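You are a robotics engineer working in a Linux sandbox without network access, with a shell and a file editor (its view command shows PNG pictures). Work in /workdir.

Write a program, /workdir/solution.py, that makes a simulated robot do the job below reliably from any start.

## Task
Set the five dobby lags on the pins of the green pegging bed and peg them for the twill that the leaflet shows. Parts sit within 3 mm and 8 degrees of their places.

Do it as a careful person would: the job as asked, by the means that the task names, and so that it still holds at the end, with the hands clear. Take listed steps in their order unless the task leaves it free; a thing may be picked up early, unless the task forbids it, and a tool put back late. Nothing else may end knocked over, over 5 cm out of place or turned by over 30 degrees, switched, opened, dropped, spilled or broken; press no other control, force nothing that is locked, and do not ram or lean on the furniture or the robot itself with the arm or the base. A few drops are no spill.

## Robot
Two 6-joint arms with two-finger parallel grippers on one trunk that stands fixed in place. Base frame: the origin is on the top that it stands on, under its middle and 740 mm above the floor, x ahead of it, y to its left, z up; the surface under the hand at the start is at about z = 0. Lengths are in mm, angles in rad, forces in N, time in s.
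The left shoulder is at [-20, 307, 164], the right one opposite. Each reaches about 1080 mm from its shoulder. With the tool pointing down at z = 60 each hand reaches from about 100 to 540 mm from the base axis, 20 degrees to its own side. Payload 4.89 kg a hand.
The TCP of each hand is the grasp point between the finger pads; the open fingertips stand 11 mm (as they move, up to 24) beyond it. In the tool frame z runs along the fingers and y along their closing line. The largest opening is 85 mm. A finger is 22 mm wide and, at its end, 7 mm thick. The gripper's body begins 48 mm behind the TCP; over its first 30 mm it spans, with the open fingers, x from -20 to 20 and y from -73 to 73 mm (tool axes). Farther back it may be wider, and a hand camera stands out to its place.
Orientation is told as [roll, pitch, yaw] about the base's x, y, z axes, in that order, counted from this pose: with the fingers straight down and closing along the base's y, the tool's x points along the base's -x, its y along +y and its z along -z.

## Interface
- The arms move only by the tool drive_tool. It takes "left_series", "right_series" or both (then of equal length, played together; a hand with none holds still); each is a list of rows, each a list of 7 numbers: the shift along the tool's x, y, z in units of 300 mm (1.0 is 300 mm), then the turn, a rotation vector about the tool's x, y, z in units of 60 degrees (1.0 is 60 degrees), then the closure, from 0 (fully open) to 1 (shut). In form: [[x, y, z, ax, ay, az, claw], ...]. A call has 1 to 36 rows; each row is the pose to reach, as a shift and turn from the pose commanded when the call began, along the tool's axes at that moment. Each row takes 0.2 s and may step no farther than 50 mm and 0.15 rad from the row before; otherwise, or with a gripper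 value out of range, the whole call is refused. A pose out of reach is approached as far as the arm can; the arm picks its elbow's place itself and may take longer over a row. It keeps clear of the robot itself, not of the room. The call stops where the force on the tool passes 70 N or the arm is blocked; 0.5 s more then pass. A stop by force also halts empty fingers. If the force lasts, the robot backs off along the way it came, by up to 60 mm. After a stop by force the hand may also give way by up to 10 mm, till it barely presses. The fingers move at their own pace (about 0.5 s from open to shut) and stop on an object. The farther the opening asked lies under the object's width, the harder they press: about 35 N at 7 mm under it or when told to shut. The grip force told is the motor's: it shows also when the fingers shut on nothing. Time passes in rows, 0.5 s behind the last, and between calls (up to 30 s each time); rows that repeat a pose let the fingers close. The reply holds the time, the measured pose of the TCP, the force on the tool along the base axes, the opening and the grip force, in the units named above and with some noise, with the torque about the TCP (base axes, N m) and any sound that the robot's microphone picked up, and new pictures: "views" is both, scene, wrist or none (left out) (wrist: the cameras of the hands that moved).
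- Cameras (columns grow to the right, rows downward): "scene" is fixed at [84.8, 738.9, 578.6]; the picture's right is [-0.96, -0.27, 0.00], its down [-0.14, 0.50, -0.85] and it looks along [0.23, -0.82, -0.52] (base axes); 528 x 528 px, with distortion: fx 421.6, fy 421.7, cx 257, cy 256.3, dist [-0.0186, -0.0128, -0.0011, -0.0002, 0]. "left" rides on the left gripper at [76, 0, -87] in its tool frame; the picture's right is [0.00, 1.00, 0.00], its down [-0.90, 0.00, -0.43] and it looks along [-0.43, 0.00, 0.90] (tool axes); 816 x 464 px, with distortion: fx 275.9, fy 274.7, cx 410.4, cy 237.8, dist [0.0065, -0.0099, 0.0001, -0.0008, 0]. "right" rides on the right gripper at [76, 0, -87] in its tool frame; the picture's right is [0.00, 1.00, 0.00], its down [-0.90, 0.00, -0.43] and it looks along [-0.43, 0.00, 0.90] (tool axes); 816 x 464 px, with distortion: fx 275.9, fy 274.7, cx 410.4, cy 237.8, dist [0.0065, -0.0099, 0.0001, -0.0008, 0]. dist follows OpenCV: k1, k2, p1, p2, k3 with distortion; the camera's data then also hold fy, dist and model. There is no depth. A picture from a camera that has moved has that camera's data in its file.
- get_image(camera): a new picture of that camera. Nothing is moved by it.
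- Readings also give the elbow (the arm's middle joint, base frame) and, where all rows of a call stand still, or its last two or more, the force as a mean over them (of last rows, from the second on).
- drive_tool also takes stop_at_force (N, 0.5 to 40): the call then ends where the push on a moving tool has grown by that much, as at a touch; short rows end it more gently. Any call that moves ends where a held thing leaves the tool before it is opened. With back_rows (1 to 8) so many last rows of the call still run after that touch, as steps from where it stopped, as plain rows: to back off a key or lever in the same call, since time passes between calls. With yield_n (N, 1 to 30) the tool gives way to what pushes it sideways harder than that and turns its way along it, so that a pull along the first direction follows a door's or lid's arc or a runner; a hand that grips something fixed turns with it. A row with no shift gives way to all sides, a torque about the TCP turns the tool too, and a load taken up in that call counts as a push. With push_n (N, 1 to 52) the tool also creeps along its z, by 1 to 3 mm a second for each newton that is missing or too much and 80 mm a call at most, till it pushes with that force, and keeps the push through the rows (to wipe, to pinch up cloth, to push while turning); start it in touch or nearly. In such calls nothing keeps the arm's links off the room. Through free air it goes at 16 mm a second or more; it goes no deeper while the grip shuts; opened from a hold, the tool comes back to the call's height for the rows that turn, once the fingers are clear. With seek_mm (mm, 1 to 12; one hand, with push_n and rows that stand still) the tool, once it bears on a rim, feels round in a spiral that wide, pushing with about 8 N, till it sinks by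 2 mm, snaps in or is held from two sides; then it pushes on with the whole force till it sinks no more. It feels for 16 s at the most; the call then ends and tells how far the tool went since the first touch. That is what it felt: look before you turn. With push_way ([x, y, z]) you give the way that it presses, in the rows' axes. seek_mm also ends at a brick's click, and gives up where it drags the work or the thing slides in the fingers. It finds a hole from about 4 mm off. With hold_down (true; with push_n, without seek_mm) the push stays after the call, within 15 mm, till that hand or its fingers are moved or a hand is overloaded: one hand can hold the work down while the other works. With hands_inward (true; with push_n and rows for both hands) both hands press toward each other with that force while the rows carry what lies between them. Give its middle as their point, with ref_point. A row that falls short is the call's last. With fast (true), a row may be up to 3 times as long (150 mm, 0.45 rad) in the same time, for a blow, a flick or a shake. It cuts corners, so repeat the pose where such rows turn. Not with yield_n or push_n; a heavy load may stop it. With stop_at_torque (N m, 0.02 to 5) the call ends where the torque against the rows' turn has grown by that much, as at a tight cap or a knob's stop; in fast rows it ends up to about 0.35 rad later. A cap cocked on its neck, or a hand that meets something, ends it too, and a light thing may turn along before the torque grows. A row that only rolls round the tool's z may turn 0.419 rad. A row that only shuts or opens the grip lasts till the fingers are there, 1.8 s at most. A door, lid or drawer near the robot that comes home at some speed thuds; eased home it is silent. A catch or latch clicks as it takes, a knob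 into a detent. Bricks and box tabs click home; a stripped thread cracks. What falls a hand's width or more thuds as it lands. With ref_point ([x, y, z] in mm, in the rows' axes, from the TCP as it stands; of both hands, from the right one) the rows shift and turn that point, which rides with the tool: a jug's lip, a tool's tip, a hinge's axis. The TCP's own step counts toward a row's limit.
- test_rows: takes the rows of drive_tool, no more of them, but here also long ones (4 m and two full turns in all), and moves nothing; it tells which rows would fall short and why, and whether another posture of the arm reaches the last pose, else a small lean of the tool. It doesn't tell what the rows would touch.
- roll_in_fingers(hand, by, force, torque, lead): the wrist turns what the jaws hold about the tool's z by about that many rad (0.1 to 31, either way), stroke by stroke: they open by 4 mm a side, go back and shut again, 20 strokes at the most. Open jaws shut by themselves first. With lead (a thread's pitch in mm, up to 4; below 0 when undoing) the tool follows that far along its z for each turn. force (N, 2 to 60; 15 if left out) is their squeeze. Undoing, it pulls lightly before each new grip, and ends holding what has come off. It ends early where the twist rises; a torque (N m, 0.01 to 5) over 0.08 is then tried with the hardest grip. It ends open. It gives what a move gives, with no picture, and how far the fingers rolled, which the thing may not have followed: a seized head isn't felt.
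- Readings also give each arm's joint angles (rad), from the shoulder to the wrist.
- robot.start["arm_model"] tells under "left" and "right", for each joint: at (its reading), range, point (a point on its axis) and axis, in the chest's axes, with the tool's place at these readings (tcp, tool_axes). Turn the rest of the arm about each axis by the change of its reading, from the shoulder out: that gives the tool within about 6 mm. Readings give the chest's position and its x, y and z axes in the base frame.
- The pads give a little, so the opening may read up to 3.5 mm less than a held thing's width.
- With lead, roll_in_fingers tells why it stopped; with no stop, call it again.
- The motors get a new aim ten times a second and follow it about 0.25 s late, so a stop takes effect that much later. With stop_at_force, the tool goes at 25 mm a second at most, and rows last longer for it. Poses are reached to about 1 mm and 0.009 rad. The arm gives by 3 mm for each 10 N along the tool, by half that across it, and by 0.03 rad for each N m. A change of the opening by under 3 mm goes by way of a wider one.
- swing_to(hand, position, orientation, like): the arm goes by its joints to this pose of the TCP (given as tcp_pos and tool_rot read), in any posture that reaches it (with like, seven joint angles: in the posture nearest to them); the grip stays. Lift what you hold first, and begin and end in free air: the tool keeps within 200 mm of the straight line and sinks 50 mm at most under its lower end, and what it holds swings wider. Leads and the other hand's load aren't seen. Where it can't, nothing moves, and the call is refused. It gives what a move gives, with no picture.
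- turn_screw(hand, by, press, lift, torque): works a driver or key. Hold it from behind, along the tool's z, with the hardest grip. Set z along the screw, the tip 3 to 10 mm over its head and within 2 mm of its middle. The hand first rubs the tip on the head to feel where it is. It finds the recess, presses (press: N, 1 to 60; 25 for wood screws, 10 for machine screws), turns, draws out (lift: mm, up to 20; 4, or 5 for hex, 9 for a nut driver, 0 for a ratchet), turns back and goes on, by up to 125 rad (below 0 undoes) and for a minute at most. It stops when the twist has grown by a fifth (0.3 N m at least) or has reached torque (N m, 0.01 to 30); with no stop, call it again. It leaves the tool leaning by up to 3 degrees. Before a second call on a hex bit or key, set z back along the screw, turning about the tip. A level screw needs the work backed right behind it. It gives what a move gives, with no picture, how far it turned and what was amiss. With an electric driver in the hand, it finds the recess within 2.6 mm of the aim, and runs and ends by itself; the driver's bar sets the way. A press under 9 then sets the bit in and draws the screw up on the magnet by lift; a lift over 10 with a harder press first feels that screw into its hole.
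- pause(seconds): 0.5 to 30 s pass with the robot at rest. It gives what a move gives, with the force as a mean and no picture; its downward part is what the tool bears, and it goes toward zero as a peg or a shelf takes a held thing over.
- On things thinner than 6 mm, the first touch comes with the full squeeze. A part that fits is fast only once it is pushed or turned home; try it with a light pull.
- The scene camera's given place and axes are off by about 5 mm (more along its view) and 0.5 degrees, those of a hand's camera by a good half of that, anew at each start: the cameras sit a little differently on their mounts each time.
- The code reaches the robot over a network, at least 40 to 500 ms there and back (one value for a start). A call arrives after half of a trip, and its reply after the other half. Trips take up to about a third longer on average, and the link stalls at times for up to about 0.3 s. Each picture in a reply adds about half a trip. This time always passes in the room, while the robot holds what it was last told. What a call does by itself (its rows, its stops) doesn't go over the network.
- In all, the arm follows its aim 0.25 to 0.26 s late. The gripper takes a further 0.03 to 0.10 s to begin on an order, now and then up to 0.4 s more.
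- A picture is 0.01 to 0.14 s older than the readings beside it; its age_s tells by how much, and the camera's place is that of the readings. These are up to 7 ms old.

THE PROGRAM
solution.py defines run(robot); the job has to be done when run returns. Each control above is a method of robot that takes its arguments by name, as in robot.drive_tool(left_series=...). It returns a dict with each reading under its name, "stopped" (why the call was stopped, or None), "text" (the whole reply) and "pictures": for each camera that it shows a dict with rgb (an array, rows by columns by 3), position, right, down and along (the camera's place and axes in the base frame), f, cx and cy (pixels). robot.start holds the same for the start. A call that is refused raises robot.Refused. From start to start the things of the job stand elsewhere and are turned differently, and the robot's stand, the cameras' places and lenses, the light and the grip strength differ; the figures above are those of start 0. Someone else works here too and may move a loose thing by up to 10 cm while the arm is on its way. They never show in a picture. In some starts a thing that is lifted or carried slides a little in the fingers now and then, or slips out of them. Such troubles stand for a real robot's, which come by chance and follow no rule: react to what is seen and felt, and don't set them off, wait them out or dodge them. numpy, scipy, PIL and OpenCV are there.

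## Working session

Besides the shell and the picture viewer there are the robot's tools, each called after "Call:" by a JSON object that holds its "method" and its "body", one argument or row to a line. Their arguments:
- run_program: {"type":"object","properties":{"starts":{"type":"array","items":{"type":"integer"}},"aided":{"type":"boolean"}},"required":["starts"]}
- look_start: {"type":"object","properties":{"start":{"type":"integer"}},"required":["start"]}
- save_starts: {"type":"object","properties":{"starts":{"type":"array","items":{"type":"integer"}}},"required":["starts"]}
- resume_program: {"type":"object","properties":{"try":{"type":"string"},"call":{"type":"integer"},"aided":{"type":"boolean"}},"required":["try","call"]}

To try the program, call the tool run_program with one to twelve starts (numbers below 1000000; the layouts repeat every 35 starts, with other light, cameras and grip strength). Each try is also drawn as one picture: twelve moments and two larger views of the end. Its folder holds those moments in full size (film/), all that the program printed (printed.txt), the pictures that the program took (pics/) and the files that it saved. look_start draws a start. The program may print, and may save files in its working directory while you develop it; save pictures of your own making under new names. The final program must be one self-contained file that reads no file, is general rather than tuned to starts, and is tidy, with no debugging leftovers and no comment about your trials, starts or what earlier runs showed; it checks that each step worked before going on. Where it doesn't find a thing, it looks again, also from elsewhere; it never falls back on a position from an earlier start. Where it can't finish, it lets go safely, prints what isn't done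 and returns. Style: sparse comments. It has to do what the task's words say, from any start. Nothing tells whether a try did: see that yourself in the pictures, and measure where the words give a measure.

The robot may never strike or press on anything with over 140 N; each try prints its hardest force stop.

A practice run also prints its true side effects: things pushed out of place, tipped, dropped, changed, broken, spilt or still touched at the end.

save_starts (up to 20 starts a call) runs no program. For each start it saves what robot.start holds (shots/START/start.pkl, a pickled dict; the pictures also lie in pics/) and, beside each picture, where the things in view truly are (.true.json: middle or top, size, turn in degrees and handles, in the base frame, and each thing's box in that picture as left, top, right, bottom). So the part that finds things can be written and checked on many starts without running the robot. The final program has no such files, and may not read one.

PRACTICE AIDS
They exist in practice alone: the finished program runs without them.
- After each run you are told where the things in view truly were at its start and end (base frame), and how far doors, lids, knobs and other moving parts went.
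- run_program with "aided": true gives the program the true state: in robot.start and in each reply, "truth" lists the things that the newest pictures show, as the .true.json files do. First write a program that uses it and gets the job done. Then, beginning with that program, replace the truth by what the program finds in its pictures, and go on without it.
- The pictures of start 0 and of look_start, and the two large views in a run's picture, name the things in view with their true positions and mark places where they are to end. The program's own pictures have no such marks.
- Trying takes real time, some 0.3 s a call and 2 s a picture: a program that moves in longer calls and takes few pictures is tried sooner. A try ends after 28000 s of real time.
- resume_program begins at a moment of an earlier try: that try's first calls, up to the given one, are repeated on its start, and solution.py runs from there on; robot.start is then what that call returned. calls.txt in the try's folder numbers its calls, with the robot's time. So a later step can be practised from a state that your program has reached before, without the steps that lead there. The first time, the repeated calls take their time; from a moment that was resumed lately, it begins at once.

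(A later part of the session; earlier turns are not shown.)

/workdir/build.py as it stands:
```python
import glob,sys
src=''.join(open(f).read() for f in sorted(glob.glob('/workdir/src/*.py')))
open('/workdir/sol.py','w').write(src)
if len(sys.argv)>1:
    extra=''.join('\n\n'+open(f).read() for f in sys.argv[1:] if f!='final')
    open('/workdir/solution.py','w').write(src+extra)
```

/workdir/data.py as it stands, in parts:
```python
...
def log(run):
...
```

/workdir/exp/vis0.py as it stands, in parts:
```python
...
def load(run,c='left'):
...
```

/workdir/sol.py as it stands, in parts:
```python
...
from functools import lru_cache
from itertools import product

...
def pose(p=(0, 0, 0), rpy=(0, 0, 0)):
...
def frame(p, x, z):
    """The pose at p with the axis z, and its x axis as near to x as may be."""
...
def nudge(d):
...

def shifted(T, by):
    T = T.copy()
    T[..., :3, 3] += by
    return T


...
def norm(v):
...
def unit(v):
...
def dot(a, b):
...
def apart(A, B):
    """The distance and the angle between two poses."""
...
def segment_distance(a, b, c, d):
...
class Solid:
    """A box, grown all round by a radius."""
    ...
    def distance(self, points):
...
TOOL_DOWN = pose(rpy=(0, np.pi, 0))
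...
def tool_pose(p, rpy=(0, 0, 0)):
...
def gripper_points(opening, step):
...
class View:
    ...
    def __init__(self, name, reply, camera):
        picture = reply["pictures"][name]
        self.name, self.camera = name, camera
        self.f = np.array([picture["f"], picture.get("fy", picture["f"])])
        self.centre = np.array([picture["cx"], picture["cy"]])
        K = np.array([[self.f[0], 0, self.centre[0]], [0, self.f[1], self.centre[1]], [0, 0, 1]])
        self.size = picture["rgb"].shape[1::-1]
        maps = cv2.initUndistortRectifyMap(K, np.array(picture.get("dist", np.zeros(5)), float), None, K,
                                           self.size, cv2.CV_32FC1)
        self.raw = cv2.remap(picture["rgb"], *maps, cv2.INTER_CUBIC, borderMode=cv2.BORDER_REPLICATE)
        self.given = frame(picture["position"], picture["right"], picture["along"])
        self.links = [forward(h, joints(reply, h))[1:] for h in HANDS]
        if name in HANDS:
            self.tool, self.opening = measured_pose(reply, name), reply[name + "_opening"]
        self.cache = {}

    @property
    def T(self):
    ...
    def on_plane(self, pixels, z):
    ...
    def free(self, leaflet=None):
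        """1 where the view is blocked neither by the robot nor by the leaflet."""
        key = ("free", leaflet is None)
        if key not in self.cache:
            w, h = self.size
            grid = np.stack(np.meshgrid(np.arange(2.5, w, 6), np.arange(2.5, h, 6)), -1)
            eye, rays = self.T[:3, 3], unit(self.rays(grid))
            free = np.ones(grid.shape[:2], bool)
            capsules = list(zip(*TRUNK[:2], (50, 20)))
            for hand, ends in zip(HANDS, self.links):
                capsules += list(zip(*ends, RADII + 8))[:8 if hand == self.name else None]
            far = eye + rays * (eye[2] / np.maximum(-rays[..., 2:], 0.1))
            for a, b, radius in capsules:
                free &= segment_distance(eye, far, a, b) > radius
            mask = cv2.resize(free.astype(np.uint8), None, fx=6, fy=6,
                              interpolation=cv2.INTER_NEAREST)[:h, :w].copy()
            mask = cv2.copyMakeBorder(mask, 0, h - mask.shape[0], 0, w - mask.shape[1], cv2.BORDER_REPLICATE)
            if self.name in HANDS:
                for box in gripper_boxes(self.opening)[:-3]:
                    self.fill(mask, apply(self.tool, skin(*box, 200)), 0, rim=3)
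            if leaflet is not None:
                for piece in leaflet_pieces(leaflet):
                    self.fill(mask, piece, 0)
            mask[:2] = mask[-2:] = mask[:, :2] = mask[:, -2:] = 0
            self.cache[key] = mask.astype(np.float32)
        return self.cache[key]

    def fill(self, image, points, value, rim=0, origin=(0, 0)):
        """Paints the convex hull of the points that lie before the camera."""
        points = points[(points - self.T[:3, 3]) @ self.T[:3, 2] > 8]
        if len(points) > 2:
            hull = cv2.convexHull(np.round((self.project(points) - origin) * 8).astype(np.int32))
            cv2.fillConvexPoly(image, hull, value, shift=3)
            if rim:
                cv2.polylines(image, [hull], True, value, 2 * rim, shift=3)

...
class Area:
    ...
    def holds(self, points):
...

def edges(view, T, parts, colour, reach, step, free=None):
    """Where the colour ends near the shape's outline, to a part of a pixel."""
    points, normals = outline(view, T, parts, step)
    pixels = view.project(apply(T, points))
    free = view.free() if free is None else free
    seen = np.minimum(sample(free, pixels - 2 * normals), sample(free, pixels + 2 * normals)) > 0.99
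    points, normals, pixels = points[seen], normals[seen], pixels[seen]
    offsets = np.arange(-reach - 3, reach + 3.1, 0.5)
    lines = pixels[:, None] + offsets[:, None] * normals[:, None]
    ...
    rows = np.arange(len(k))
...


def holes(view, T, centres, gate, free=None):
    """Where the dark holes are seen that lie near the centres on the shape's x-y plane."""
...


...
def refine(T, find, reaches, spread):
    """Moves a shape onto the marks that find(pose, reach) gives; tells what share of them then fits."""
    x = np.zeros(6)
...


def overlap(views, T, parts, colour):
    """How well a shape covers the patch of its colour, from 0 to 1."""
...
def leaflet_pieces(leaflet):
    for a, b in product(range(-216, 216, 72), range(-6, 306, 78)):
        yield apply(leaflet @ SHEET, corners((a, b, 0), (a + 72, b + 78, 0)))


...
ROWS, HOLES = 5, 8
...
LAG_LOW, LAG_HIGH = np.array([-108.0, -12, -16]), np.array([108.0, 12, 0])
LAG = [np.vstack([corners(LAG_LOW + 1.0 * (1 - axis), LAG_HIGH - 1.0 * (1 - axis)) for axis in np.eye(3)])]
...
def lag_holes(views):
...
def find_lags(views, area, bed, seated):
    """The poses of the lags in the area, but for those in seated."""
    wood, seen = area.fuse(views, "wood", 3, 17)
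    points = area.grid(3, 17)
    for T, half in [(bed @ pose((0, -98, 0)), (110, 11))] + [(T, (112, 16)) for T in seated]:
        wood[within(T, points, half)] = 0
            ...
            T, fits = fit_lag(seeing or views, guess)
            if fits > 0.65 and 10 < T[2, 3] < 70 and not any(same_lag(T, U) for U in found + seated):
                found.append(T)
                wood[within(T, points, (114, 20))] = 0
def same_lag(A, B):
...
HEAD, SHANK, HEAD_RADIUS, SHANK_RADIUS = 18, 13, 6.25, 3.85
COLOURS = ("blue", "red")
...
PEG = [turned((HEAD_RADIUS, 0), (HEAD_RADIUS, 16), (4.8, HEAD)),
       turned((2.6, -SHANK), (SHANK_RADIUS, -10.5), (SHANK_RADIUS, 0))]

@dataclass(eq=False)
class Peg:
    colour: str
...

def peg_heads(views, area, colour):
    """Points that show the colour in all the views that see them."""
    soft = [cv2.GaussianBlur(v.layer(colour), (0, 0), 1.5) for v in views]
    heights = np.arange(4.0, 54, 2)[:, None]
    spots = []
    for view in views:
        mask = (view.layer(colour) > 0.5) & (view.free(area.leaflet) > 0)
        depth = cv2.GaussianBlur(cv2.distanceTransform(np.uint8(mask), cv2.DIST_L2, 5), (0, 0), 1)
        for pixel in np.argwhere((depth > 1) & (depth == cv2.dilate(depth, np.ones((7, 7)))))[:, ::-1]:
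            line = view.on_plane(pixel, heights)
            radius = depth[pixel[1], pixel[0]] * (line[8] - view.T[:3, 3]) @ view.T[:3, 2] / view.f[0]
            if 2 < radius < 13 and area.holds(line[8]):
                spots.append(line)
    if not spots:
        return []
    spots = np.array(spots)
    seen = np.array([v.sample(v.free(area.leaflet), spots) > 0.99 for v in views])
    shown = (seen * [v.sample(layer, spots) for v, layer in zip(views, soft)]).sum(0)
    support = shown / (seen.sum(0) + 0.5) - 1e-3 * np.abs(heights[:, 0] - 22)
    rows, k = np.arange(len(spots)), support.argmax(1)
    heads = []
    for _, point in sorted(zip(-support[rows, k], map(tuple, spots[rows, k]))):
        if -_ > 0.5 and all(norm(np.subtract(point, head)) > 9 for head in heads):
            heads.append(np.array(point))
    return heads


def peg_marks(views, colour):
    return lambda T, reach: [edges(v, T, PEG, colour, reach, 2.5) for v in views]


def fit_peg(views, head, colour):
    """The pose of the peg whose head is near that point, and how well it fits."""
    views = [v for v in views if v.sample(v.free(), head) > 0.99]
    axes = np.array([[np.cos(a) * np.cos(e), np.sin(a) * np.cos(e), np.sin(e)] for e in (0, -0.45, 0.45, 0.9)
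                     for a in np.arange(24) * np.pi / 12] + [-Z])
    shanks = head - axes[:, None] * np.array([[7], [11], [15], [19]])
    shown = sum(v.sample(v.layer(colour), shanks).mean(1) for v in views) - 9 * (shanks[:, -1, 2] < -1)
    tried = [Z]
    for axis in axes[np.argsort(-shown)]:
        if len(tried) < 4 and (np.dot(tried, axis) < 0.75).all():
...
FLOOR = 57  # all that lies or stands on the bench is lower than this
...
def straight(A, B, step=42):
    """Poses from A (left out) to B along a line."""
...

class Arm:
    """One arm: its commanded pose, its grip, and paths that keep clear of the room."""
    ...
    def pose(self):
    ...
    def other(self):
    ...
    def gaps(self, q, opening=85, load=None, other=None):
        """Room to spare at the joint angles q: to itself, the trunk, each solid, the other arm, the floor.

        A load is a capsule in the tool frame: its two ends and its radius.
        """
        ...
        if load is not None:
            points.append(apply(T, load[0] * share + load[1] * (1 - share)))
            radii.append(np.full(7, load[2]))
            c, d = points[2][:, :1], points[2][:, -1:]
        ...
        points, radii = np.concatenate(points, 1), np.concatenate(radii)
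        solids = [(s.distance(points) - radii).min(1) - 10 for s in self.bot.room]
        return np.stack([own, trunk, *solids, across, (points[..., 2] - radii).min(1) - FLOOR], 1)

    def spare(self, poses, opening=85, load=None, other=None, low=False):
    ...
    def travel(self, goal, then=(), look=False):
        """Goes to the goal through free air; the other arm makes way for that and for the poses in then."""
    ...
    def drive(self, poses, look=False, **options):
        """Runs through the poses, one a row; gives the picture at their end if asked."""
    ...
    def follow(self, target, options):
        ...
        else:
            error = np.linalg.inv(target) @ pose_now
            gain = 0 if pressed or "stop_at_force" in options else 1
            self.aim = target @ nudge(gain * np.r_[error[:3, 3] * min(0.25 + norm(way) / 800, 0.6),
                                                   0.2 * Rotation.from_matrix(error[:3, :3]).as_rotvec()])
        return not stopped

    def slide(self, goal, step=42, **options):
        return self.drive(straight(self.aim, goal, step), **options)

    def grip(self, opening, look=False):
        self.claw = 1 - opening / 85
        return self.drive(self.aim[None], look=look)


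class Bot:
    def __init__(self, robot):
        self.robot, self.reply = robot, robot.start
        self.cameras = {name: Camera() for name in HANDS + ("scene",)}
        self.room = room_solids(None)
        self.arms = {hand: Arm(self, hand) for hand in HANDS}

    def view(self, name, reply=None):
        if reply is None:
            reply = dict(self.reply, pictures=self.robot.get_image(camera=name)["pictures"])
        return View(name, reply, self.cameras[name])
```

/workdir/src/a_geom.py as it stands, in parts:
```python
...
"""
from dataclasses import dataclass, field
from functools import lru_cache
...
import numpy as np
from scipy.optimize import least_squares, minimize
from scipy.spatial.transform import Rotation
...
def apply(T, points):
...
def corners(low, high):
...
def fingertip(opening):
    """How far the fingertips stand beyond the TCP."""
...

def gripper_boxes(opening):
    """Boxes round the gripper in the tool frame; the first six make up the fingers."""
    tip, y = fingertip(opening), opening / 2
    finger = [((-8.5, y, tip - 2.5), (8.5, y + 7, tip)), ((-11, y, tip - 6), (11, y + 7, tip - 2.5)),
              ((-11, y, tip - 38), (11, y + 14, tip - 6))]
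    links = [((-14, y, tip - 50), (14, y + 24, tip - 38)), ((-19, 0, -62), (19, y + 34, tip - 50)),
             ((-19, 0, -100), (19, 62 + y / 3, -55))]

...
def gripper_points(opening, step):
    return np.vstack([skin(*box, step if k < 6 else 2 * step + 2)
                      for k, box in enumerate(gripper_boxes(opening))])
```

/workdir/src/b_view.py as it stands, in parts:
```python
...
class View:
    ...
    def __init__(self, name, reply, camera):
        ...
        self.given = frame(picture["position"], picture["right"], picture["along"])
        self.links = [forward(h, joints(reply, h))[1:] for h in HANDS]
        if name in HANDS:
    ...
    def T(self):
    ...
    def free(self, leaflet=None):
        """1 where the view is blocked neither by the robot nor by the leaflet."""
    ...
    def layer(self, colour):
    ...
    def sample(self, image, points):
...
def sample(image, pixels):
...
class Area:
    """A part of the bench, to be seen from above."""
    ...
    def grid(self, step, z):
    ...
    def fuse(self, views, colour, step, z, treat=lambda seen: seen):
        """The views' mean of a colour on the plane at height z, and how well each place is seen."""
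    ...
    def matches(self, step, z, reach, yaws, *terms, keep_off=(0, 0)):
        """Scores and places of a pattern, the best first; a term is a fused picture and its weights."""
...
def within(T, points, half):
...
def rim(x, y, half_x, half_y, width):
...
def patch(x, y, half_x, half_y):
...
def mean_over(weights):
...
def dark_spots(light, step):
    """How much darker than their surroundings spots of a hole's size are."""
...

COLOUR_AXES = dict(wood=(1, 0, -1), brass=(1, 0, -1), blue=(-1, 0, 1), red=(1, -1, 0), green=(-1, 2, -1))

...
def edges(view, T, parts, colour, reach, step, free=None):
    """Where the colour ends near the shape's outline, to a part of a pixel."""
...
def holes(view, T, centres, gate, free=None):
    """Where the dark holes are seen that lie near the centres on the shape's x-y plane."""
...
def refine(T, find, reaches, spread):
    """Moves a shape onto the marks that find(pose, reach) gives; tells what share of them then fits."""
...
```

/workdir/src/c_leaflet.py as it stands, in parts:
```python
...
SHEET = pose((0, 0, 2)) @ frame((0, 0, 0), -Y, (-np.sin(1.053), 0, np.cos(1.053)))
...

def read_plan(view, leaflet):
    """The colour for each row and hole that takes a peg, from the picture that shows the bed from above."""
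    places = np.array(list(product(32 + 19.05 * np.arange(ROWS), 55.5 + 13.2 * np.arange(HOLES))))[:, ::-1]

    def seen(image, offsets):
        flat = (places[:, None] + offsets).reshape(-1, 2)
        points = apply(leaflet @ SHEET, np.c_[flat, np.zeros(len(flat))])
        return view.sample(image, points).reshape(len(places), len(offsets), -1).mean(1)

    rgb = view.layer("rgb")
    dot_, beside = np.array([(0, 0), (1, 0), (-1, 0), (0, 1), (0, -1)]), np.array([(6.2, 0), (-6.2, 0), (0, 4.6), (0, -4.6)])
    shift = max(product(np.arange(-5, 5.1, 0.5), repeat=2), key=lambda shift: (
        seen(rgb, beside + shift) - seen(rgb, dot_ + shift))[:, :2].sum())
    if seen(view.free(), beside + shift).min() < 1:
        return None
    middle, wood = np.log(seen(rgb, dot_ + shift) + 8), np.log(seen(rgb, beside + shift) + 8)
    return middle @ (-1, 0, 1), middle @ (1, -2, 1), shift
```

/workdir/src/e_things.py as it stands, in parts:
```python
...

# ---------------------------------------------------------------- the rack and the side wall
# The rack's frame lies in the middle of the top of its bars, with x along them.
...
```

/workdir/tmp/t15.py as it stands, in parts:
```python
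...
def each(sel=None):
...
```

View /workdir/tmp/m.png

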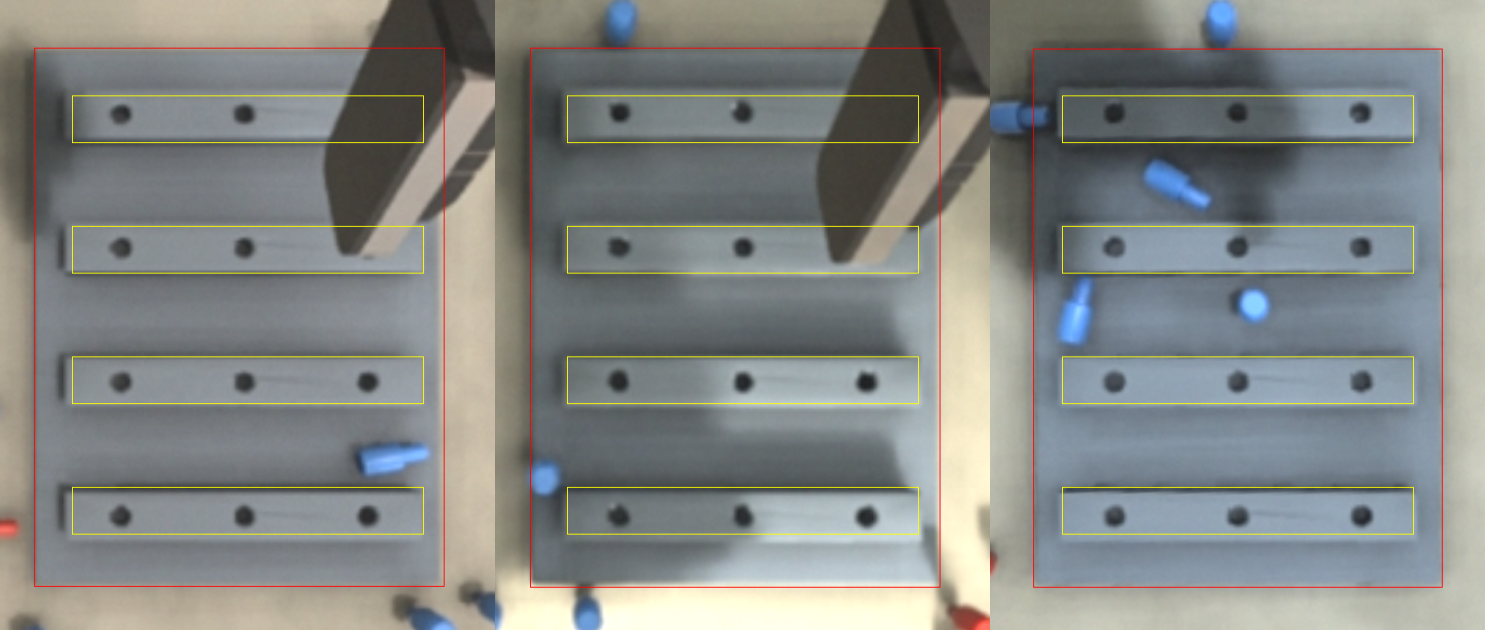

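```bash
cd /workdir && python3 - <<'E'
s=open('src/a_geom.py').read()
a=s.index('def gripper_boxes'); b=s.index('    links = [')
s=s[:a]+'''def gripper_boxes(opening):
    """Boxes round the gripper in the tool frame; the first eight make up the fingers."""
    tip, y = fingertip(opening), opening / 2
    finger = [((-8.5, y, tip - 2.5), (8.5, y + 7, tip)), ((-11, y, tip - 38), (11, y + 7, tip - 2.5)),
              ((-7.5, y + 7, tip - 13), (7.5, y + 11.5, tip - 6.5)),
              ((-7.5, y + 7, tip - 38), (7.5, y + 13.5, tip - 13))]
'''+s[b:]
s=s.replace("step if k < 6 else","step if k < 8 else").replace("from dataclasses import dataclass, field","import heapq\nfrom dataclasses import dataclass").replace("import least_squares, minimize","import minimize")
open('src/a_geom.py','w').write(s)

s=open('src/c_leaflet.py').read()
a=s.index('def read_plan')
s=s[:a]+'''def read_plan(view, leaflet):
    """The colour for each (row, hole) that takes a peg, from the picture of the bed from above; None if unclear."""
    cells = list(product(range(ROWS), range(HOLES)))
    centres = np.array([(55.5 + 13.2 * hole, 32 + 19.05 * row, 0) for row, hole in cells])
    middle = np.array([(0, 0, 0), X, -X, Y, -Y])
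    beside = np.array([6.2 * X, -6.2 * X, 4.6 * Y, -4.6 * Y])

    def seen(image, offsets):
        return view.sample(image, apply(leaflet @ SHEET, centres[:, None] + offsets)).mean(1)

    rgb = view.layer("rgb")
    steps = np.arange(-5, 5.1, 0.5)
    shift = max(np.array(list(product(steps, steps, [0]))),
                key=lambda shift: (seen(rgb, beside + shift) - seen(rgb, middle + shift))[:, :2].sum())
    tint = np.log(seen(rgb, middle + shift) + 8)
    blue, red = (tint @ (-1, 0, 1) - 0.2) / 0.12, (tint @ (1, -2, 1) - 0.38) / 0.08
    plan = {cell: "blue" if b > 0 else "red" for cell, b, r in zip(cells, blue, red) if max(b, r) > 0}
    clear = (np.abs(np.maximum(blue, red)) > 1).all() and seen(view.free(), beside + shift).min() > 0.99
    return plan if plan and clear and seen(view.layer("wood"), beside[:2] + shift).min() > 0.5 else None
'''
open('src/c_leaflet.py','w').write(s)

s=open('src/e_things.py').read()
a=s.index('# ---------------------------------------------------------------- the rack')
s=s[:a]+'''# ---------------------------------------------------------------- the rack, the board and the side wall
# The rack's frame lies in the middle of the top of its bars, with x along them.

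RACK_HOLES = np.array(list(product((-55, 0, 55), (-90, -30, 30, 90), [-1.0])))
RACK_TOP, PLATE = 24, 9
BOARD = [corners((-119.5, -134.5, 0.5), (119.5, 134.5, PLATE - 0.5))]


def fit_rack(views, rack, reaches):
    return refine(rack, lambda T, reach: [holes(v, T, RACK_HOLES, reach) for v in views], reaches,
                  (5, 5, 0, 0, 0, 0.04))


def find_rack(views, area):
    slate = area.fuse(views, "slate", 3, PLATE)[0]
    spots = area.fuse(views, "light", 3, RACK_TOP, lambda light: np.clip(dark_spots(light, 3), -0.15, 0.15))[0]

    def pattern(x, y):
        return mean_over(sum(patch(x - a, y - b, 2, 2) for a, b, _ in RACK_HOLES))

    score, rack = next(area.matches(
        3, RACK_TOP, 174, np.radians(np.arange(0, 180, 2)), (8 * spots * slate, pattern),
        (slate, lambda x, y: mean_over(patch(x, y, 90, 120)) - rim(x, y, 99, 129, 10))))
    rack, fits = fit_rack(views, rack, (6, 4, 3))
    return rack if score > 0.8 and fits > 0.4 else None


def find_board(views, area, rack):
    slate, wood = (area.fuse(views, colour, 4, PLATE)[0] for colour in ("slate", "wood"))
    if rack is not None:
        slate[within(rack, area.grid(4, 0), (100, 130))] = 0
    score, board = next(area.matches(
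        4, 0, 200, np.radians(np.arange(0, 180, 3)),
        (slate + wood / 2, lambda x, y: mean_over(patch(x, y, 118, 133)) - rim(x, y, 122, 137, 10))))
    board = refine(board, lambda T, reach: [edges(v, T, BOARD, "slate", reach, 8) for v in views], (6, 4, 3),
                   (5, 5, 0, 0, 0, 0.04))[0]
    return board if score > 0.35 else None


def find_side_wall(views, leaflet):
    """The y of the dark crease between the bench and the wall to the right, if it shows."""
    x, y = leaflet[:2, 3]
    area = Area(leaflet, (x - 300, y - 860), (x + 150, y - 520))
    valley = area.fuse(views, "light", 3, 0, lambda light: cv2.blur(light, (11, 1)) - cv2.blur(light, (3, 1)))[0]
    depth = np.percentile(valley, 35, axis=0)
    return area.low[1] + 3 * depth.argmax() if depth.max() > 0.04 else None
'''
open('src/e_things.py','w').write(s)
s=open('src/b_view.py').read()
s=s.replace("COLOUR_AXES = dict(wood=(1, 0, -1), brass=(1, 0, -1), blue=(-1, 0, 1), red=(1, -1, 0), green=(-1, 2, -1))","COLOUR_AXES = dict(wood=(1, 0, -1), brass=(1, 0, -1), blue=(-1, 0, 1), slate=(-1, 0, 1), red=(1, -1, 0))")
open('src/b_view.py','w').write(s)
E
python3 build.py; cat > tmp/t20.py <<'E'
import sys,time; sys.path.insert(0,'.'); sys.path.insert(0,'tmp')
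from t15 import *
np.set_printoptions(suppress=True,linewidth=200)
yaw=lambda T:round(np.degrees(np.arctan2(T[1,0],T[0,0])),1)
for d in each():
    rack=find_rack(d.survey,d.A); board=find_board(d.survey,d.A,rack); p=read_plan(d.leaf[0],d.L)
    print(d.n,rack[:2,3].round(1),yaw(rack),round(fit_rack(d.survey,rack,(3,))[1],2),[(x['centre'][:2],x['yaw']) for x in d.rack],'board',None if board is None else (board[:2,3].round(1),yaw(board)),[(x['centre'][:2],x['yaw']) for x in d.things if 'board' in x['name']],find_side_wall(d.survey,d.L).round(),p and ' '.join(f'{r}{h}{c[0]}' for (r,h),c in p.items()))
E
python3 tmp/t20.py | sed 's/array//g;s/np.float64//g'
```

```text
0 [ 364.7 -399.7] 90.0 0.97 [] board (([365.8, 197.3]), (93.7)) [] -782.0 None
1 [ 365.5 -398.6] 90.0 0.96 [([365.0, -400.0], -90.0)] board (([346.4, 155.8]), (79.8)) [([347.0, 155.0], -100.0)] -782.0 None
5 [ 364. -400.] 90.0 0.97 [([365.0, -400.0], -90.0)] board (([374. , 197.4]), (89.1)) [] -783.0 None
6 [ 364.1 -300.1] 90.0 0.97 [] board (([342.2, 277.1]), (88.0)) [] -683.0 None
8 [ 373.3 -152.5] 95.6 0.96 [] board (([372.4, 459.2]), (92.9)) [] -534.0 None
11 [ 364.4 -300.2] 90.0 0.97 [] board (([368.3, 279.8]), (90.1)) [] -683.0 None
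12 [ 365.7 -299.8] 90.0 0.92 [] board (([374.8, 299.5]), (84.9)) [] -683.0 None
18 [ 364.4 -400. ] 89.9 0.91 [([365.0, -400.0], -90.0)] board (([365.3, 180.7]), (91.0)) [([366.0, 182.0], -89.0)] -782.0 None
19 [ 365.8 -382.4] 92.2 0.97 [([366.0, -383.0], -88.0)] board (([358.1, 179.4]), (92.4)) [] -782.0 None
25 [ 242.7 -226.1] 83.1 0.94 [] board (([269.5, 397.7]), (90.4)) [] -584.0 None
28 [ 363.7 -399.7] 89.8 0.79 [] board (([338. , 175.6]), (87.8)) [] -779.0 None
30 [ 263.8 -299.9] 90.0 0.88 [([265.0, -300.0], -90.0)] board (([266.9, 293. ]), (93.4)) [([267.0, 293.0], -87.0)] -680.0 None
34 [ 341.5 -138.9] 92.4 0.97 [] board (([358.6, 439.6]), (86.7)) [] -533.0 None
```

```bash
cd /workdir && cat > tmp/t21.py <<'E'
import sys,time; sys.path.insert(0,'.'); sys.path.insert(0,'tmp')
from t15 import *
import inspect,sol
src=inspect.getsource(read_plan).replace("    return plan if","    print(np.abs(np.maximum(blue, red)).min().round(2),seen(view.free(), beside + shift).min(),np.percentile(seen(view.layer('wood'), beside[:2] + shift),[0,10,50]).round(2),shift,len(plan))\n    return plan if")
exec(src,sol.__dict__)
for d in each(): sol.read_plan(d.leaf[0],d.L)
E
python3 tmp/t21.py
```

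```text
2.76 1.0 [0.5 0.5 1. ] [-2.5  0.5  0. ] 12
3.03 1.0 [0.5 0.5 1. ] [-1.   1.5  0. ] 12
2.82 1.0 [0.5 0.5 1. ] [-2.  1.  0.] 12
2.38 1.0 [0.5 0.5 1. ] [-2.   1.5  0. ] 12
2.42 1.0 [0.5 0.5 1. ] [-1.  1.  0.] 12
2.87 1.0 [0.5 0.5 1. ] [-0.5  1.5  0. ] 12
2.6 1.0 [0.5 0.5 1. ] [-1.  1.  0.] 12
2.98 1.0 [0.5 0.5 1. ] [-1.5  1.5  0. ] 12
2.55 1.0 [0.5 0.5 1. ] [-2.   1.5  0. ] 12
2.45 1.0 [0.5 0.5 1. ] [-2.   1.5  0. ] 12
2.46 1.0 [0.5 0.5 1. ] [-1.5  1.   0. ] 12
2.93 1.0 [0.5  0.51 1.  ] [-1.5  1.5  0. ] 12
2.76 1.0 [0.5 0.5 1. ] [-1.  1.  0.] 12
```

```bash
cd /workdir && python3 - <<'E'
s=open('src/c_leaflet.py').read()
s=s.replace("beside[:2] + shift).min() > 0.5","beside[:2] + shift).mean() > 0.75")
open('src/c_leaflet.py','w').write(s)

s=open('src/e_things.py').read()
a=s.index('@dataclass(eq=False)\nclass Peg'); b=s.index('def peg_heads')
s=s[:a]+s[b:]
a=s.index('def peg_heads'); b=s.index('# ---------------------------------------------------------------- the rack')
s=s[:a]+'''def peg_heads(views, area, colour):
    """Points that show the colour in all the views that see them."""
    heights = np.arange(4.0, 58, 2)[:, None]
    lines = []
    for view in views:
        mask = (view.layer(colour) > 0.5) & (view.free(area.leaflet) > 0)
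        depth = cv2.GaussianBlur(cv2.distanceTransform(np.uint8(mask), cv2.DIST_L2, 5), (0, 0), 1)
        for pixel in np.argwhere((depth > 1) & (depth == cv2.dilate(depth, np.ones((7, 7)))))[:, ::-1]:
            line = view.on_plane(pixel, heights)
            radius = depth[pixel[1], pixel[0]] * (line[8] - view.T[:3, 3]) @ view.T[:3, 2] / view.f[0]
            if 2 < radius < 13 and area.holds(line[8]):
                lines.append(line)
    if not lines:
        return []
    lines = np.array(lines)
    seen = np.array([v.sample(v.free(area.leaflet), lines) > 0.99 for v in views])
    shown = (seen * [v.sample(cv2.GaussianBlur(v.layer(colour), (0, 0), 1.5), lines) for v in views]).sum(0)
    support = shown / (seen.sum(0) + 0.5) - 1e-3 * np.abs(heights[:, 0] - 22)
    heads = []
    for k in np.argsort(-support.max(1)):
        point = lines[k, support[k].argmax()]
        if support[k].max() > 0.5 and all(norm(point - head) > 9 for head in heads):
            heads.append(point)
    return heads


def peg_marks(views, colour):
    return lambda T, reach: [edges(v, T, PEG, colour, reach, 2.5) for v in views]


def fit_peg(views, head, colour):
    """The pose of the peg whose head is near that point, and how well it fits."""
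    views = [v for v in views if v.sample(v.free(), head) > 0.99]
    axes = np.array([[np.cos(a) * np.cos(e), np.sin(a) * np.cos(e), np.sin(e)] for e in (0, -0.45, 0.45, 0.9)
                     for a in np.arange(24) * np.pi / 12] + [-Z])
    shanks = head - axes[:, None] * np.array([[7], [11], [15], [19]])
    shown = sum(v.sample(v.layer(colour), shanks).mean(1) for v in views) - 9 * (shanks[:, -1, 2] < -1)
    tried = [Z]
    for axis in axes[np.argsort(-shown)]:
        if len(tried) < 4 and (np.dot(tried, axis) < 0.75).all():
            tried.append(axis)
    fits = []
    for axis, back in [(Z, 1), (Z, 15)] + [(axis, 8) for axis in tried]:
        plumb = abs(axis[2]) > 0.99
        turn = 0 if plumb else 0.3
        T = refine(frame(head - back * axis, X if plumb else -Z, axis), peg_marks(views, colour), (6, 4, 2, 2),
                   (5, 5, 5, turn, turn, 0))[0]
        fits.append((overlap(views, T, PEG, colour) + 0.03 * (plumb and axis[2] > 0), T))
    score, T = max(fits, key=lambda fit: fit[0])
    if abs(T[2, 2]) < 0.14:
        T = frame(T[:3, 3], -Z, T[:3, 2] * (1, 1, 0))
        T = refine(T, peg_marks(views, colour), (2, 2), (3, 3, 3, 0.1, 0, 0))[0]
    return T, score


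def find_pegs(views, area, seated):
    """The pegs in the area, but for those in seated."""
    found = list(seated)
    for colour in COLOURS:
        fits = []
        for head in peg_heads(views, area, colour):
            if all(peg.solid().distance(head) > 1 for peg in seated + [peg for score, peg in fits if score > 0.7]):
                T, score = fit_peg(views, head, colour)
                fits.append((score, Peg(colour, T)))
        for score, peg in sorted(fits, key=lambda fit: -fit[0]):
            if score > 0.5 and peg.core[:, 2].min() > -2 and all(
                    segment_distance(*peg.core, *other.core) > 6.5 for other in found):
                found.append(peg)
    return found[len(seated):]


'''+s[b:]
s=s.replace('''    """The poses of the lags in the area, but for those in seated."""
''','''    """The lags in the area, but for those in seated."""
''').replace("[(T, (112, 16)) for T in seated]","[(lag.T, (112, 16)) for lag in seated]").replace("not any(same_lag(T, U) for U in found + seated):\n                found.append(T)","not any(same_lag(T, lag.T) for lag in found + seated):\n                found.append(Lag(\"wood\", T))")
open('src/e_things.py','w').write(s)

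s=open('src/b_view.py').read()
s=s.replace('''        self.cache = {}

    @property''','''        self.held, self.cache = [], {}

    @property''')
s=s.replace('''            if leaflet is not None:
                for piece in leaflet_pieces(leaflet):
                    self.fill(mask, piece, 0)
''','''            for piece in self.held + ([] if leaflet is None else leaflet_pieces(leaflet)):
                self.fill(mask, piece, 0, rim=3)
''')
s=s.replace('''    def fill(self, image''','''    def hide(self, pieces):
        """From now on these convex pieces block the view too."""
        self.held, self.cache = pieces, {}

    def fill(self, image''')
s=s.replace("def edges(view, T, parts, colour, reach, step, free=None):","def edges(view, T, parts, colour, reach, step):").replace("def holes(view, T, centres, gate, free=None):","def holes(view, T, centres, gate):").replace("free = view.free() if free is None else free","free = view.free()")
s=s.replace('''    """Moves a shape onto the marks that find(pose, reach) gives; tells what share of them then fits."""''','''    """Moves a shape onto the marks that find(pose, reach) gives; tells what share of them then fits."""''')
open('src/b_view.py','w').write(s)
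s=open('src/c_leaflet.py').read()
s=s.replace('''    for a, b in product(range(-216, 216, 72), range(-6, 306, 78)):
        yield apply(leaflet @ SHEET, corners((a, b, 0), (a + 72, b + 78, 0)))''','''    return [apply(leaflet @ SHEET, corners((a, b, 0), (a + 71, b + 76, 0)))
            for a, b in product(range(-213, 213, 71), range(-2, 302, 76))]''')
open('src/c_leaflet.py','w').write(s)

s=open('src/m_motion.py').read()
s=s.replace('''        solids = [(s.distance(points) - radii).min(1) - 10 for s in self.bot.room]
        return np.stack([own, trunk, *solids, across, (points[..., 2] - radii).min(1) - FLOOR], 1)''','''        solids = [(s.distance(points) - radii).min(1) - 10 for s in self.bot.room]
        heights = points[..., 2] - radii - FLOOR
        return np.stack([own, trunk, *solids, across, heights[:, :42].min(1) + 15, heights[:, 42:].min(1)], 1)''')
s=s.replace('''"""Room to spare at the joint angles q: to itself, the trunk, each solid, the other arm, the floor.

        A load is a capsule in the tool frame: its two ends and its radius.''','''"""Room to spare at the joint angles q, to all there is; the last column is the hand's to the floor.

        A load is a part, with its pose given in the tool frame.''')
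s=s.replace('''            points.append(apply(T, load[0] * share + load[1] * (1 - share)))
            radii.append(np.full(7, load[2]))''','''            points.append(apply(T, load.core[0] * share + load.core[1] * (1 - share)))
            radii.append(np.full(7, load.radius))''').replace("load[2]","load.radius")
a=s.index('    def slide(self')
b=s.index('class Bot')
s=s[:a]+'''    def slide(self, goal, step=42, **options):
        return self.drive(straight(self.aim, goal, step), **options)

    def feel(self, goal, force, step=4):
        """Goes toward the goal till something is in the way; tells how far short of it the hand stays."""
        way = unit((goal - self.aim)[:3, 3])
        self.slide(goal, step, stop_at_force=force)
        return (goal - self.pose)[:3, 3] @ way

    def settle(self, goal):
        for _ in range(3):
            length, angle = apart(self.pose, goal)
            if length > 0.8 or angle > 0.006:
                self.aim = self.aim @ nudge(0.7 * difference(self.aim, self.pose))
                self.drive(goal[None])

    def rise(self, look=False):
        """Lifts the hand and its load to the height of free travel."""
        return self.slide(above(self.aim, self.load), 12, look=look)

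    def grip(self, opening):
        self.claw = 1 - opening / 85
        self.drive(self.aim[None])


'''+s[b:]
s=s.replace('''            error = np.linalg.inv(target) @ pose_now
            gain = 0 if pressed or "stop_at_force" in options else 1
            self.aim = target @ nudge(gain * np.r_[error[:3, 3] * min(0.25 + norm(way) / 800, 0.6),
                                                   0.2 * Rotation.from_matrix(error[:3, :3]).as_rotvec()])''','''            gain = np.repeat([min(0.25 + norm(way) / 800, 0.6), 0.2], 3) * (not pressed)
            self.aim = target @ nudge(gain * difference(target, pose_now))''')
s=s.replace('''class Arm:''','''def above(T, load=None):
    """The tool's poses lifted to the height of free travel, square to the fingers' closing line."""
    low = apply(T, gripper_points(20, 16))[..., 2].min(-1)
    if load is not None:
        low = np.minimum(low, apply(T, load.core)[..., 2].min(-1) - load.radius)
    up = Z - T[..., 2:3, 1] * T[..., :3, 1]
    return shifted(T, up * (np.maximum(FLOOR + 4 - low, 0) / up[..., 2])[..., None])


class Arm:''')
open('src/m_motion.py','w').write(s)
s=open('src/a_geom.py').read()
s=s.replace('''def shifted(T, by):''','''def difference(A, B):
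    """The nudge that leads from A to B."""
    D = np.linalg.inv(A) @ B
    return np.r_[D[:3, 3], Rotation.from_matrix(D[:3, :3]).as_rotvec()]


def shifted(T, by):''')
s=s.replace("import heapq\nfrom dataclasses import dataclass","import heapq\nfrom dataclasses import dataclass, replace").replace("from itertools import product","from itertools import islice, product")
open('src/a_geom.py','w').write(s)
E
cat > src/f_parts.py <<'E'


# ---------------------------------------------------------------- parts and how to hold them

TIP = 23.8
TIP_OUTLINE = np.array([(-11, 0, TIP - 2.5), (-8.5, 0, TIP), (8.5, 0, TIP), (11, 0, TIP - 2.5)])


def tip_height(T):
    return apply(T, TIP_OUTLINE)[..., 2].min(-1)


def tool_turns(leans, yaws):
    """Poses of the tool with the middle of its fingertips at the origin."""
    poses = np.tile(np.eye(4), (len(leans), 1, 1))
    poses[:, :3, :3] = Rotation.from_euler("yz", np.c_[leans, yaws]).as_matrix()
    return poses @ TOOL_DOWN @ pose((0, 0, -TIP))


def combinations(*values):
    return np.array(list(product(*values)), float).T


def both_ways(*values):
    return (0,) + values + tuple(-v for v in values)


@dataclass(eq=False)
class Part:
    colour: str
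    T: np.ndarray
    tries: int = 0

    def at(self, T):
        return replace(self, T=T)

    def seen_from(self, T):
        return self.at(np.linalg.inv(T) @ self.T)

    @property
    def core(self):
        return apply(self.T, self.ends)

    @property
    def middle(self):
        return self.core.mean(0)

    @property
    def pieces(self):
        return [apply(self.T, piece) for piece in self.shape]

    def cover(self, views):
        return overlap(views, self.T, self.shape, self.colour)

    def refit(self, views, reaches, spread):
        return self.at(refine(self.T, self.marks(views), reaches, spread)[0])


class Lag(Part):
    shape, ends, radius, width = LAG, [(-101, 0, -8), (101, 0, -8)], 15, 24
    spins, depth, ledge = (0, np.pi), 15, -16
    spots = [(10, -55, 115), (10, 55, 115)]

    def solid(self):
        return Solid(self.T, LAG_LOW, LAG_HIGH - Z)

    def marks(self, views):
        return lambda T, reach: lag_holes(views)(T, reach) + [edges(v, T, LAG, "wood", reach, 14) for v in views]

    def look_yaws(self):
        yaw = np.arctan2(self.T[1, 0], self.T[0, 0])
        return combinations((yaw, yaw + np.pi), both_ways(0.35, 0.7)).sum(0)

    def grasps(self):
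        """Groups of tool poses with their costs, and the width that the fingers will shut on."""
        along, deep, lean, yaw = combinations(both_ways(14, 28, 45, 65, 85), (10, 7), both_ways(0.3, 0.55), self.spins)
        turns = tool_turns(lean, yaw)
        poses = shifted(turns, np.outer(along, X) - np.outer(deep + 3 * np.abs(lean) + tip_height(turns), Z))
        costs = (along / 45) ** 2 + (10 - deep) / 2 + 4 * np.abs(lean)
        yield self.T @ poses, costs, self.width
        if abs(self.T[2, 1]) > 0.2:
            level = frame(self.middle, self.T[:3, 0], Z) @ pose((0, 0, 8))
            yield level @ poses, costs + 6, 29

    def gripped(self):
        """The pose in the tool frame that the shutting fingers bring it to."""
        along = unit(self.T[:3, 0] * (1, 0, 1))
        up = np.cross(along, Y)
        return self.at(frame(self.middle * (1, 0, 1), along, up * np.sign(up @ self.T[:3, 2])) @ pose((0, 0, 8)))

    def level_lean(self):
        """The lean of the tool at which it lies level; the part's pose is given in the tool frame."""
        return np.arctan(-self.T[2, 0] / self.T[0, 0]) * -1


class Peg(Part):
    shape, ends, radius, width = PEG, [(0, 0, -8), (0, 0, 13)], 6.5, 2 * HEAD_RADIUS
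    spins, depth, ledge = np.arange(24) * np.pi / 12, SHANK, 0
    spots = [(35, -65, 80), (35, 65, 80)]

    def solid(self):
        return Solid(self.T, (0, 0, -SHANK + 5), (0, 0, HEAD - 4), HEAD_RADIUS)

    def marks(self, views):
        return peg_marks(views, self.colour)

    def look_yaws(self):
        return self.spins[::2]

    def grasps(self):
        """Groups of tool poses with their costs, and the width that the fingers will shut on."""
        head, axis = apply(self.T, [9 * Z])[0], self.T[:3, 2]
        heading = np.arctan2(axis[1], axis[0])

        def placed(point, offset, lean, yaw):
            turns = tool_turns(lean, yaw)
            way = np.c_[np.cos(yaw), np.sin(yaw), 0 * yaw]
            return shifted(turns, point + offset[:, None] * way - np.outer(5 + tip_height(turns), Z))

        if abs(axis[2]) > 0.97:
            offset, lean, yaw, skew = combinations(both_ways(3, 6), both_ways(0.3, 0.6), self.spins, [0])
            costs = 4 * np.abs(lean)
        else:
            offset, lean, yaw, skew = combinations(both_ways(2, 4, 6, 8), both_ways(0.3, 0.6, 0.7, 0.79, 0.87, 0.96, 1.05),
                                                   (heading, heading + np.pi), both_ways(0.25))
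            costs = np.abs(lean) + 8 * np.abs(skew)
        poses = placed(head, offset, lean, yaw + skew)
        line = apply(np.linalg.inv(poses) @ self.T, np.outer(np.arange(0.25, 16, 0.5), Z))
        on_pad = (np.abs(line[..., 0]) < 10) & (line[..., 2] < TIP - 1)
        contact = on_pad.sum(1) / 2
        off_centre = np.abs((line[..., 0] * on_pad).sum(1)) / (on_pad.sum(1) + 1e-6)
        costs = costs + 0.5 * np.maximum(11 - contact, 0) + 0.12 * off_centre
        yield poses[contact > 5], costs[contact > 5], self.width
        if abs(axis[2]) < 0.3:
            offset, lean, yaw = combinations(both_ways(2.5, 5, 7), [0], heading + np.array([-0.5, 0.5]) * np.pi)
            yield placed(self.middle, offset, lean, yaw), 4 + np.abs(offset) / 5, HEAD + SHANK

    def gripped(self):
        """The pose in the tool frame that the shutting fingers bring it to."""
        axis = self.T[:3, 2]
        if abs(axis[1]) > 0.7:
            return self
        head, axis = apply(self.T, [9 * Z])[0] * (1, 0, 1), unit(axis * (1, 0, 1))
        return self.at(frame(head - 9 * axis, np.cross(Y, axis), axis))

    def level_lean(self):
        """The lean of the tool at which it lies level; the part's pose is given in the tool frame."""
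        return 0 if abs(self.T[1, 2]) > 0.7 else np.arctan(self.T[2, 2] / (self.T[0, 2] + 1e-9))
E
python3 - <<'E'
import sys; sys.path.insert(0,'/workdir')
import os; os.system('cd /workdir && python3 build.py')
from sol import *
np.set_printoptions(suppress=True,precision=2)
for P,k in((Lag('wood',pose((0,0,16),(0,0,.3))),0),(Peg('blue',frame((0,0,6),-Z,(1,1,0))),2)):
    poses,c,w=next(P.grasps()); print(len(poses))
    for T in poses[::len(poses)//5]:
        h=P.seen_from(T).gripped(); a=h.level_lean(); U=tool_pose((0,0,0),(0,a,0))@h.T; print(round(a,2),U[:3,k],tip_height(T).round(2))
E
```

```text
220
-0.0 [1. 0. 0.] 6.0
0.55 [1. 0. 0.] 4.35
-0.55 [1. 0. 0.] 4.35
0.3 [1. 0. 0.] 8.1
-0.3 [1. 0. 0.] 8.1
492
-0.0 [1. 0. 0.] 1.0
-0.79 [-1.  0.  0.] 1.0
-0.7 [1. 0. 0.] 1.0
0.7 [ 1.  0. -0.] 1.0
-0.0 [-1.  0. -0.] 1.0
-0.3 [1. 0. 0.] 1.0
```

```bash
cd /workdir && df -h . | tail -1; du -sh runs; ls runs/010_start0 runs/010_start0/pics | head -30 | tr '\n' ' '; head -5 runs/010_start0/calls.txt; python3 - <<'E'
import sys; sys.path.insert(0,'.')
from data import *
L=log('runs/010_start0'); import glob
pics=sorted(glob.glob('runs/010_start0/pics/*.png')); P=[(k,h,p) for k,(n,kw,r) in enumerate(L) if isinstance(r,dict) for h,p in r.get('pictures',{}).items()]
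print(len(pics),len(P))
for f,(k,h,p) in list(zip(pics,P))[:6]: print(f,k,h,np.array_equal(cv2.imread(f)[...,::-1],p['rgb']),[x for x in p if x!='rgb'])
print(L[3][2]['text'][:900])
E
```

```text
/dev/vda        252G  2.4G   79G   3% /
830M	runs
runs/010_start0: calls.txt film film.png log.pkl pics printed.txt solution.py  runs/010_start0/pics: 000_left.json 000_left.png 000_right.json 000_right.png 000_scene.json 000_scene.png 001_right.json 001_right.png 002_right.json 002_right.png 004_right.json 004_right.png 007_right.json 007_right.png 009_left.json 009_left.png 011_left.json 011_left.png 012_left.json 012_left.png 1 4.9 s drive_tool
2 6.4 s drive_tool
3 8.7 s drive_tool
4 12.6 s drive_tool
5 14.2 s drive_tool
34 34
runs/010_start0/pics/000_left.png 0 scene False ['position', 'right', 'down', 'along', 'f', 'cx', 'cy', 'fy', 'dist', 'model', 'age_s']
runs/010_start0/pics/000_right.png 0 right True ['position', 'right', 'down', 'along', 'f', 'cx', 'cy', 'fy', 'dist', 'model', 'age_s']
runs/010_start0/pics/000_scene.png 0 left False ['position', 'right', 'down', 'along', 'f', 'cx', 'cy', 'fy', 'dist', 'model', 'age_s']
runs/010_start0/pics/001_right.png 1 right True ['position', 'right', 'down', 'along', 'f', 'cx', 'cy', 'fy', 'dist', 'model', 'age_s']
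runs/010_start0/pics/002_right.png 3 right True ['position', 'right', 'down', 'along', 'f', 'cx', 'cy', 'fy', 'dist', 'model', 'age_s']
runs/010_start0/pics/004_right.png 5 right True ['position', 'right', 'down', 'along', 'f', 'cx', 'cy', 'fy', 'dist', 'model', 'age_s']
time: 6.4
left_tcp_pos: [553.2, -93.5, 256.1]
left_tool_rot: [0.0, 0.0, 0.0]
left_contact_force: [-0.3, 0.2, -0.1]
left_wrist_torque: [-0.02, -0.01, 0.01]
left_opening: 85.1
left_gripper_force: 0.1
left_joint angles: [0.616, 0.513, 0.0, 1.148, 1.663, 1.571, 0.618]
left_elbow: [225.9, 294.6, 535.4]
right_tcp_pos: [369.7, -380.7, 250.1]
right_tool_rot: [0.0, 0.447, -0.002]
right_contact_force: [0.3, 0.1, 0.0]
right_wrist_torque: [0.0, -0.02, 0.03]
right_opening: 84.8
right_gripper_force: 0.1
right_joint angles: [-0.234, -0.195, 0.0, 1.946, 1.314, 1.67, -0.209]
right_elbow: [-17.3, -393.5, 582.6]
right joints allow a turn about the tool's z of: [3.142, -2.793]
chest position: [-0.1, -0.1, 163.9]
chest axes: [[1.0, 0.0, 0.0], [0.0, 1.0, 0.0], [0.0, 0.0, 1.0]]
```

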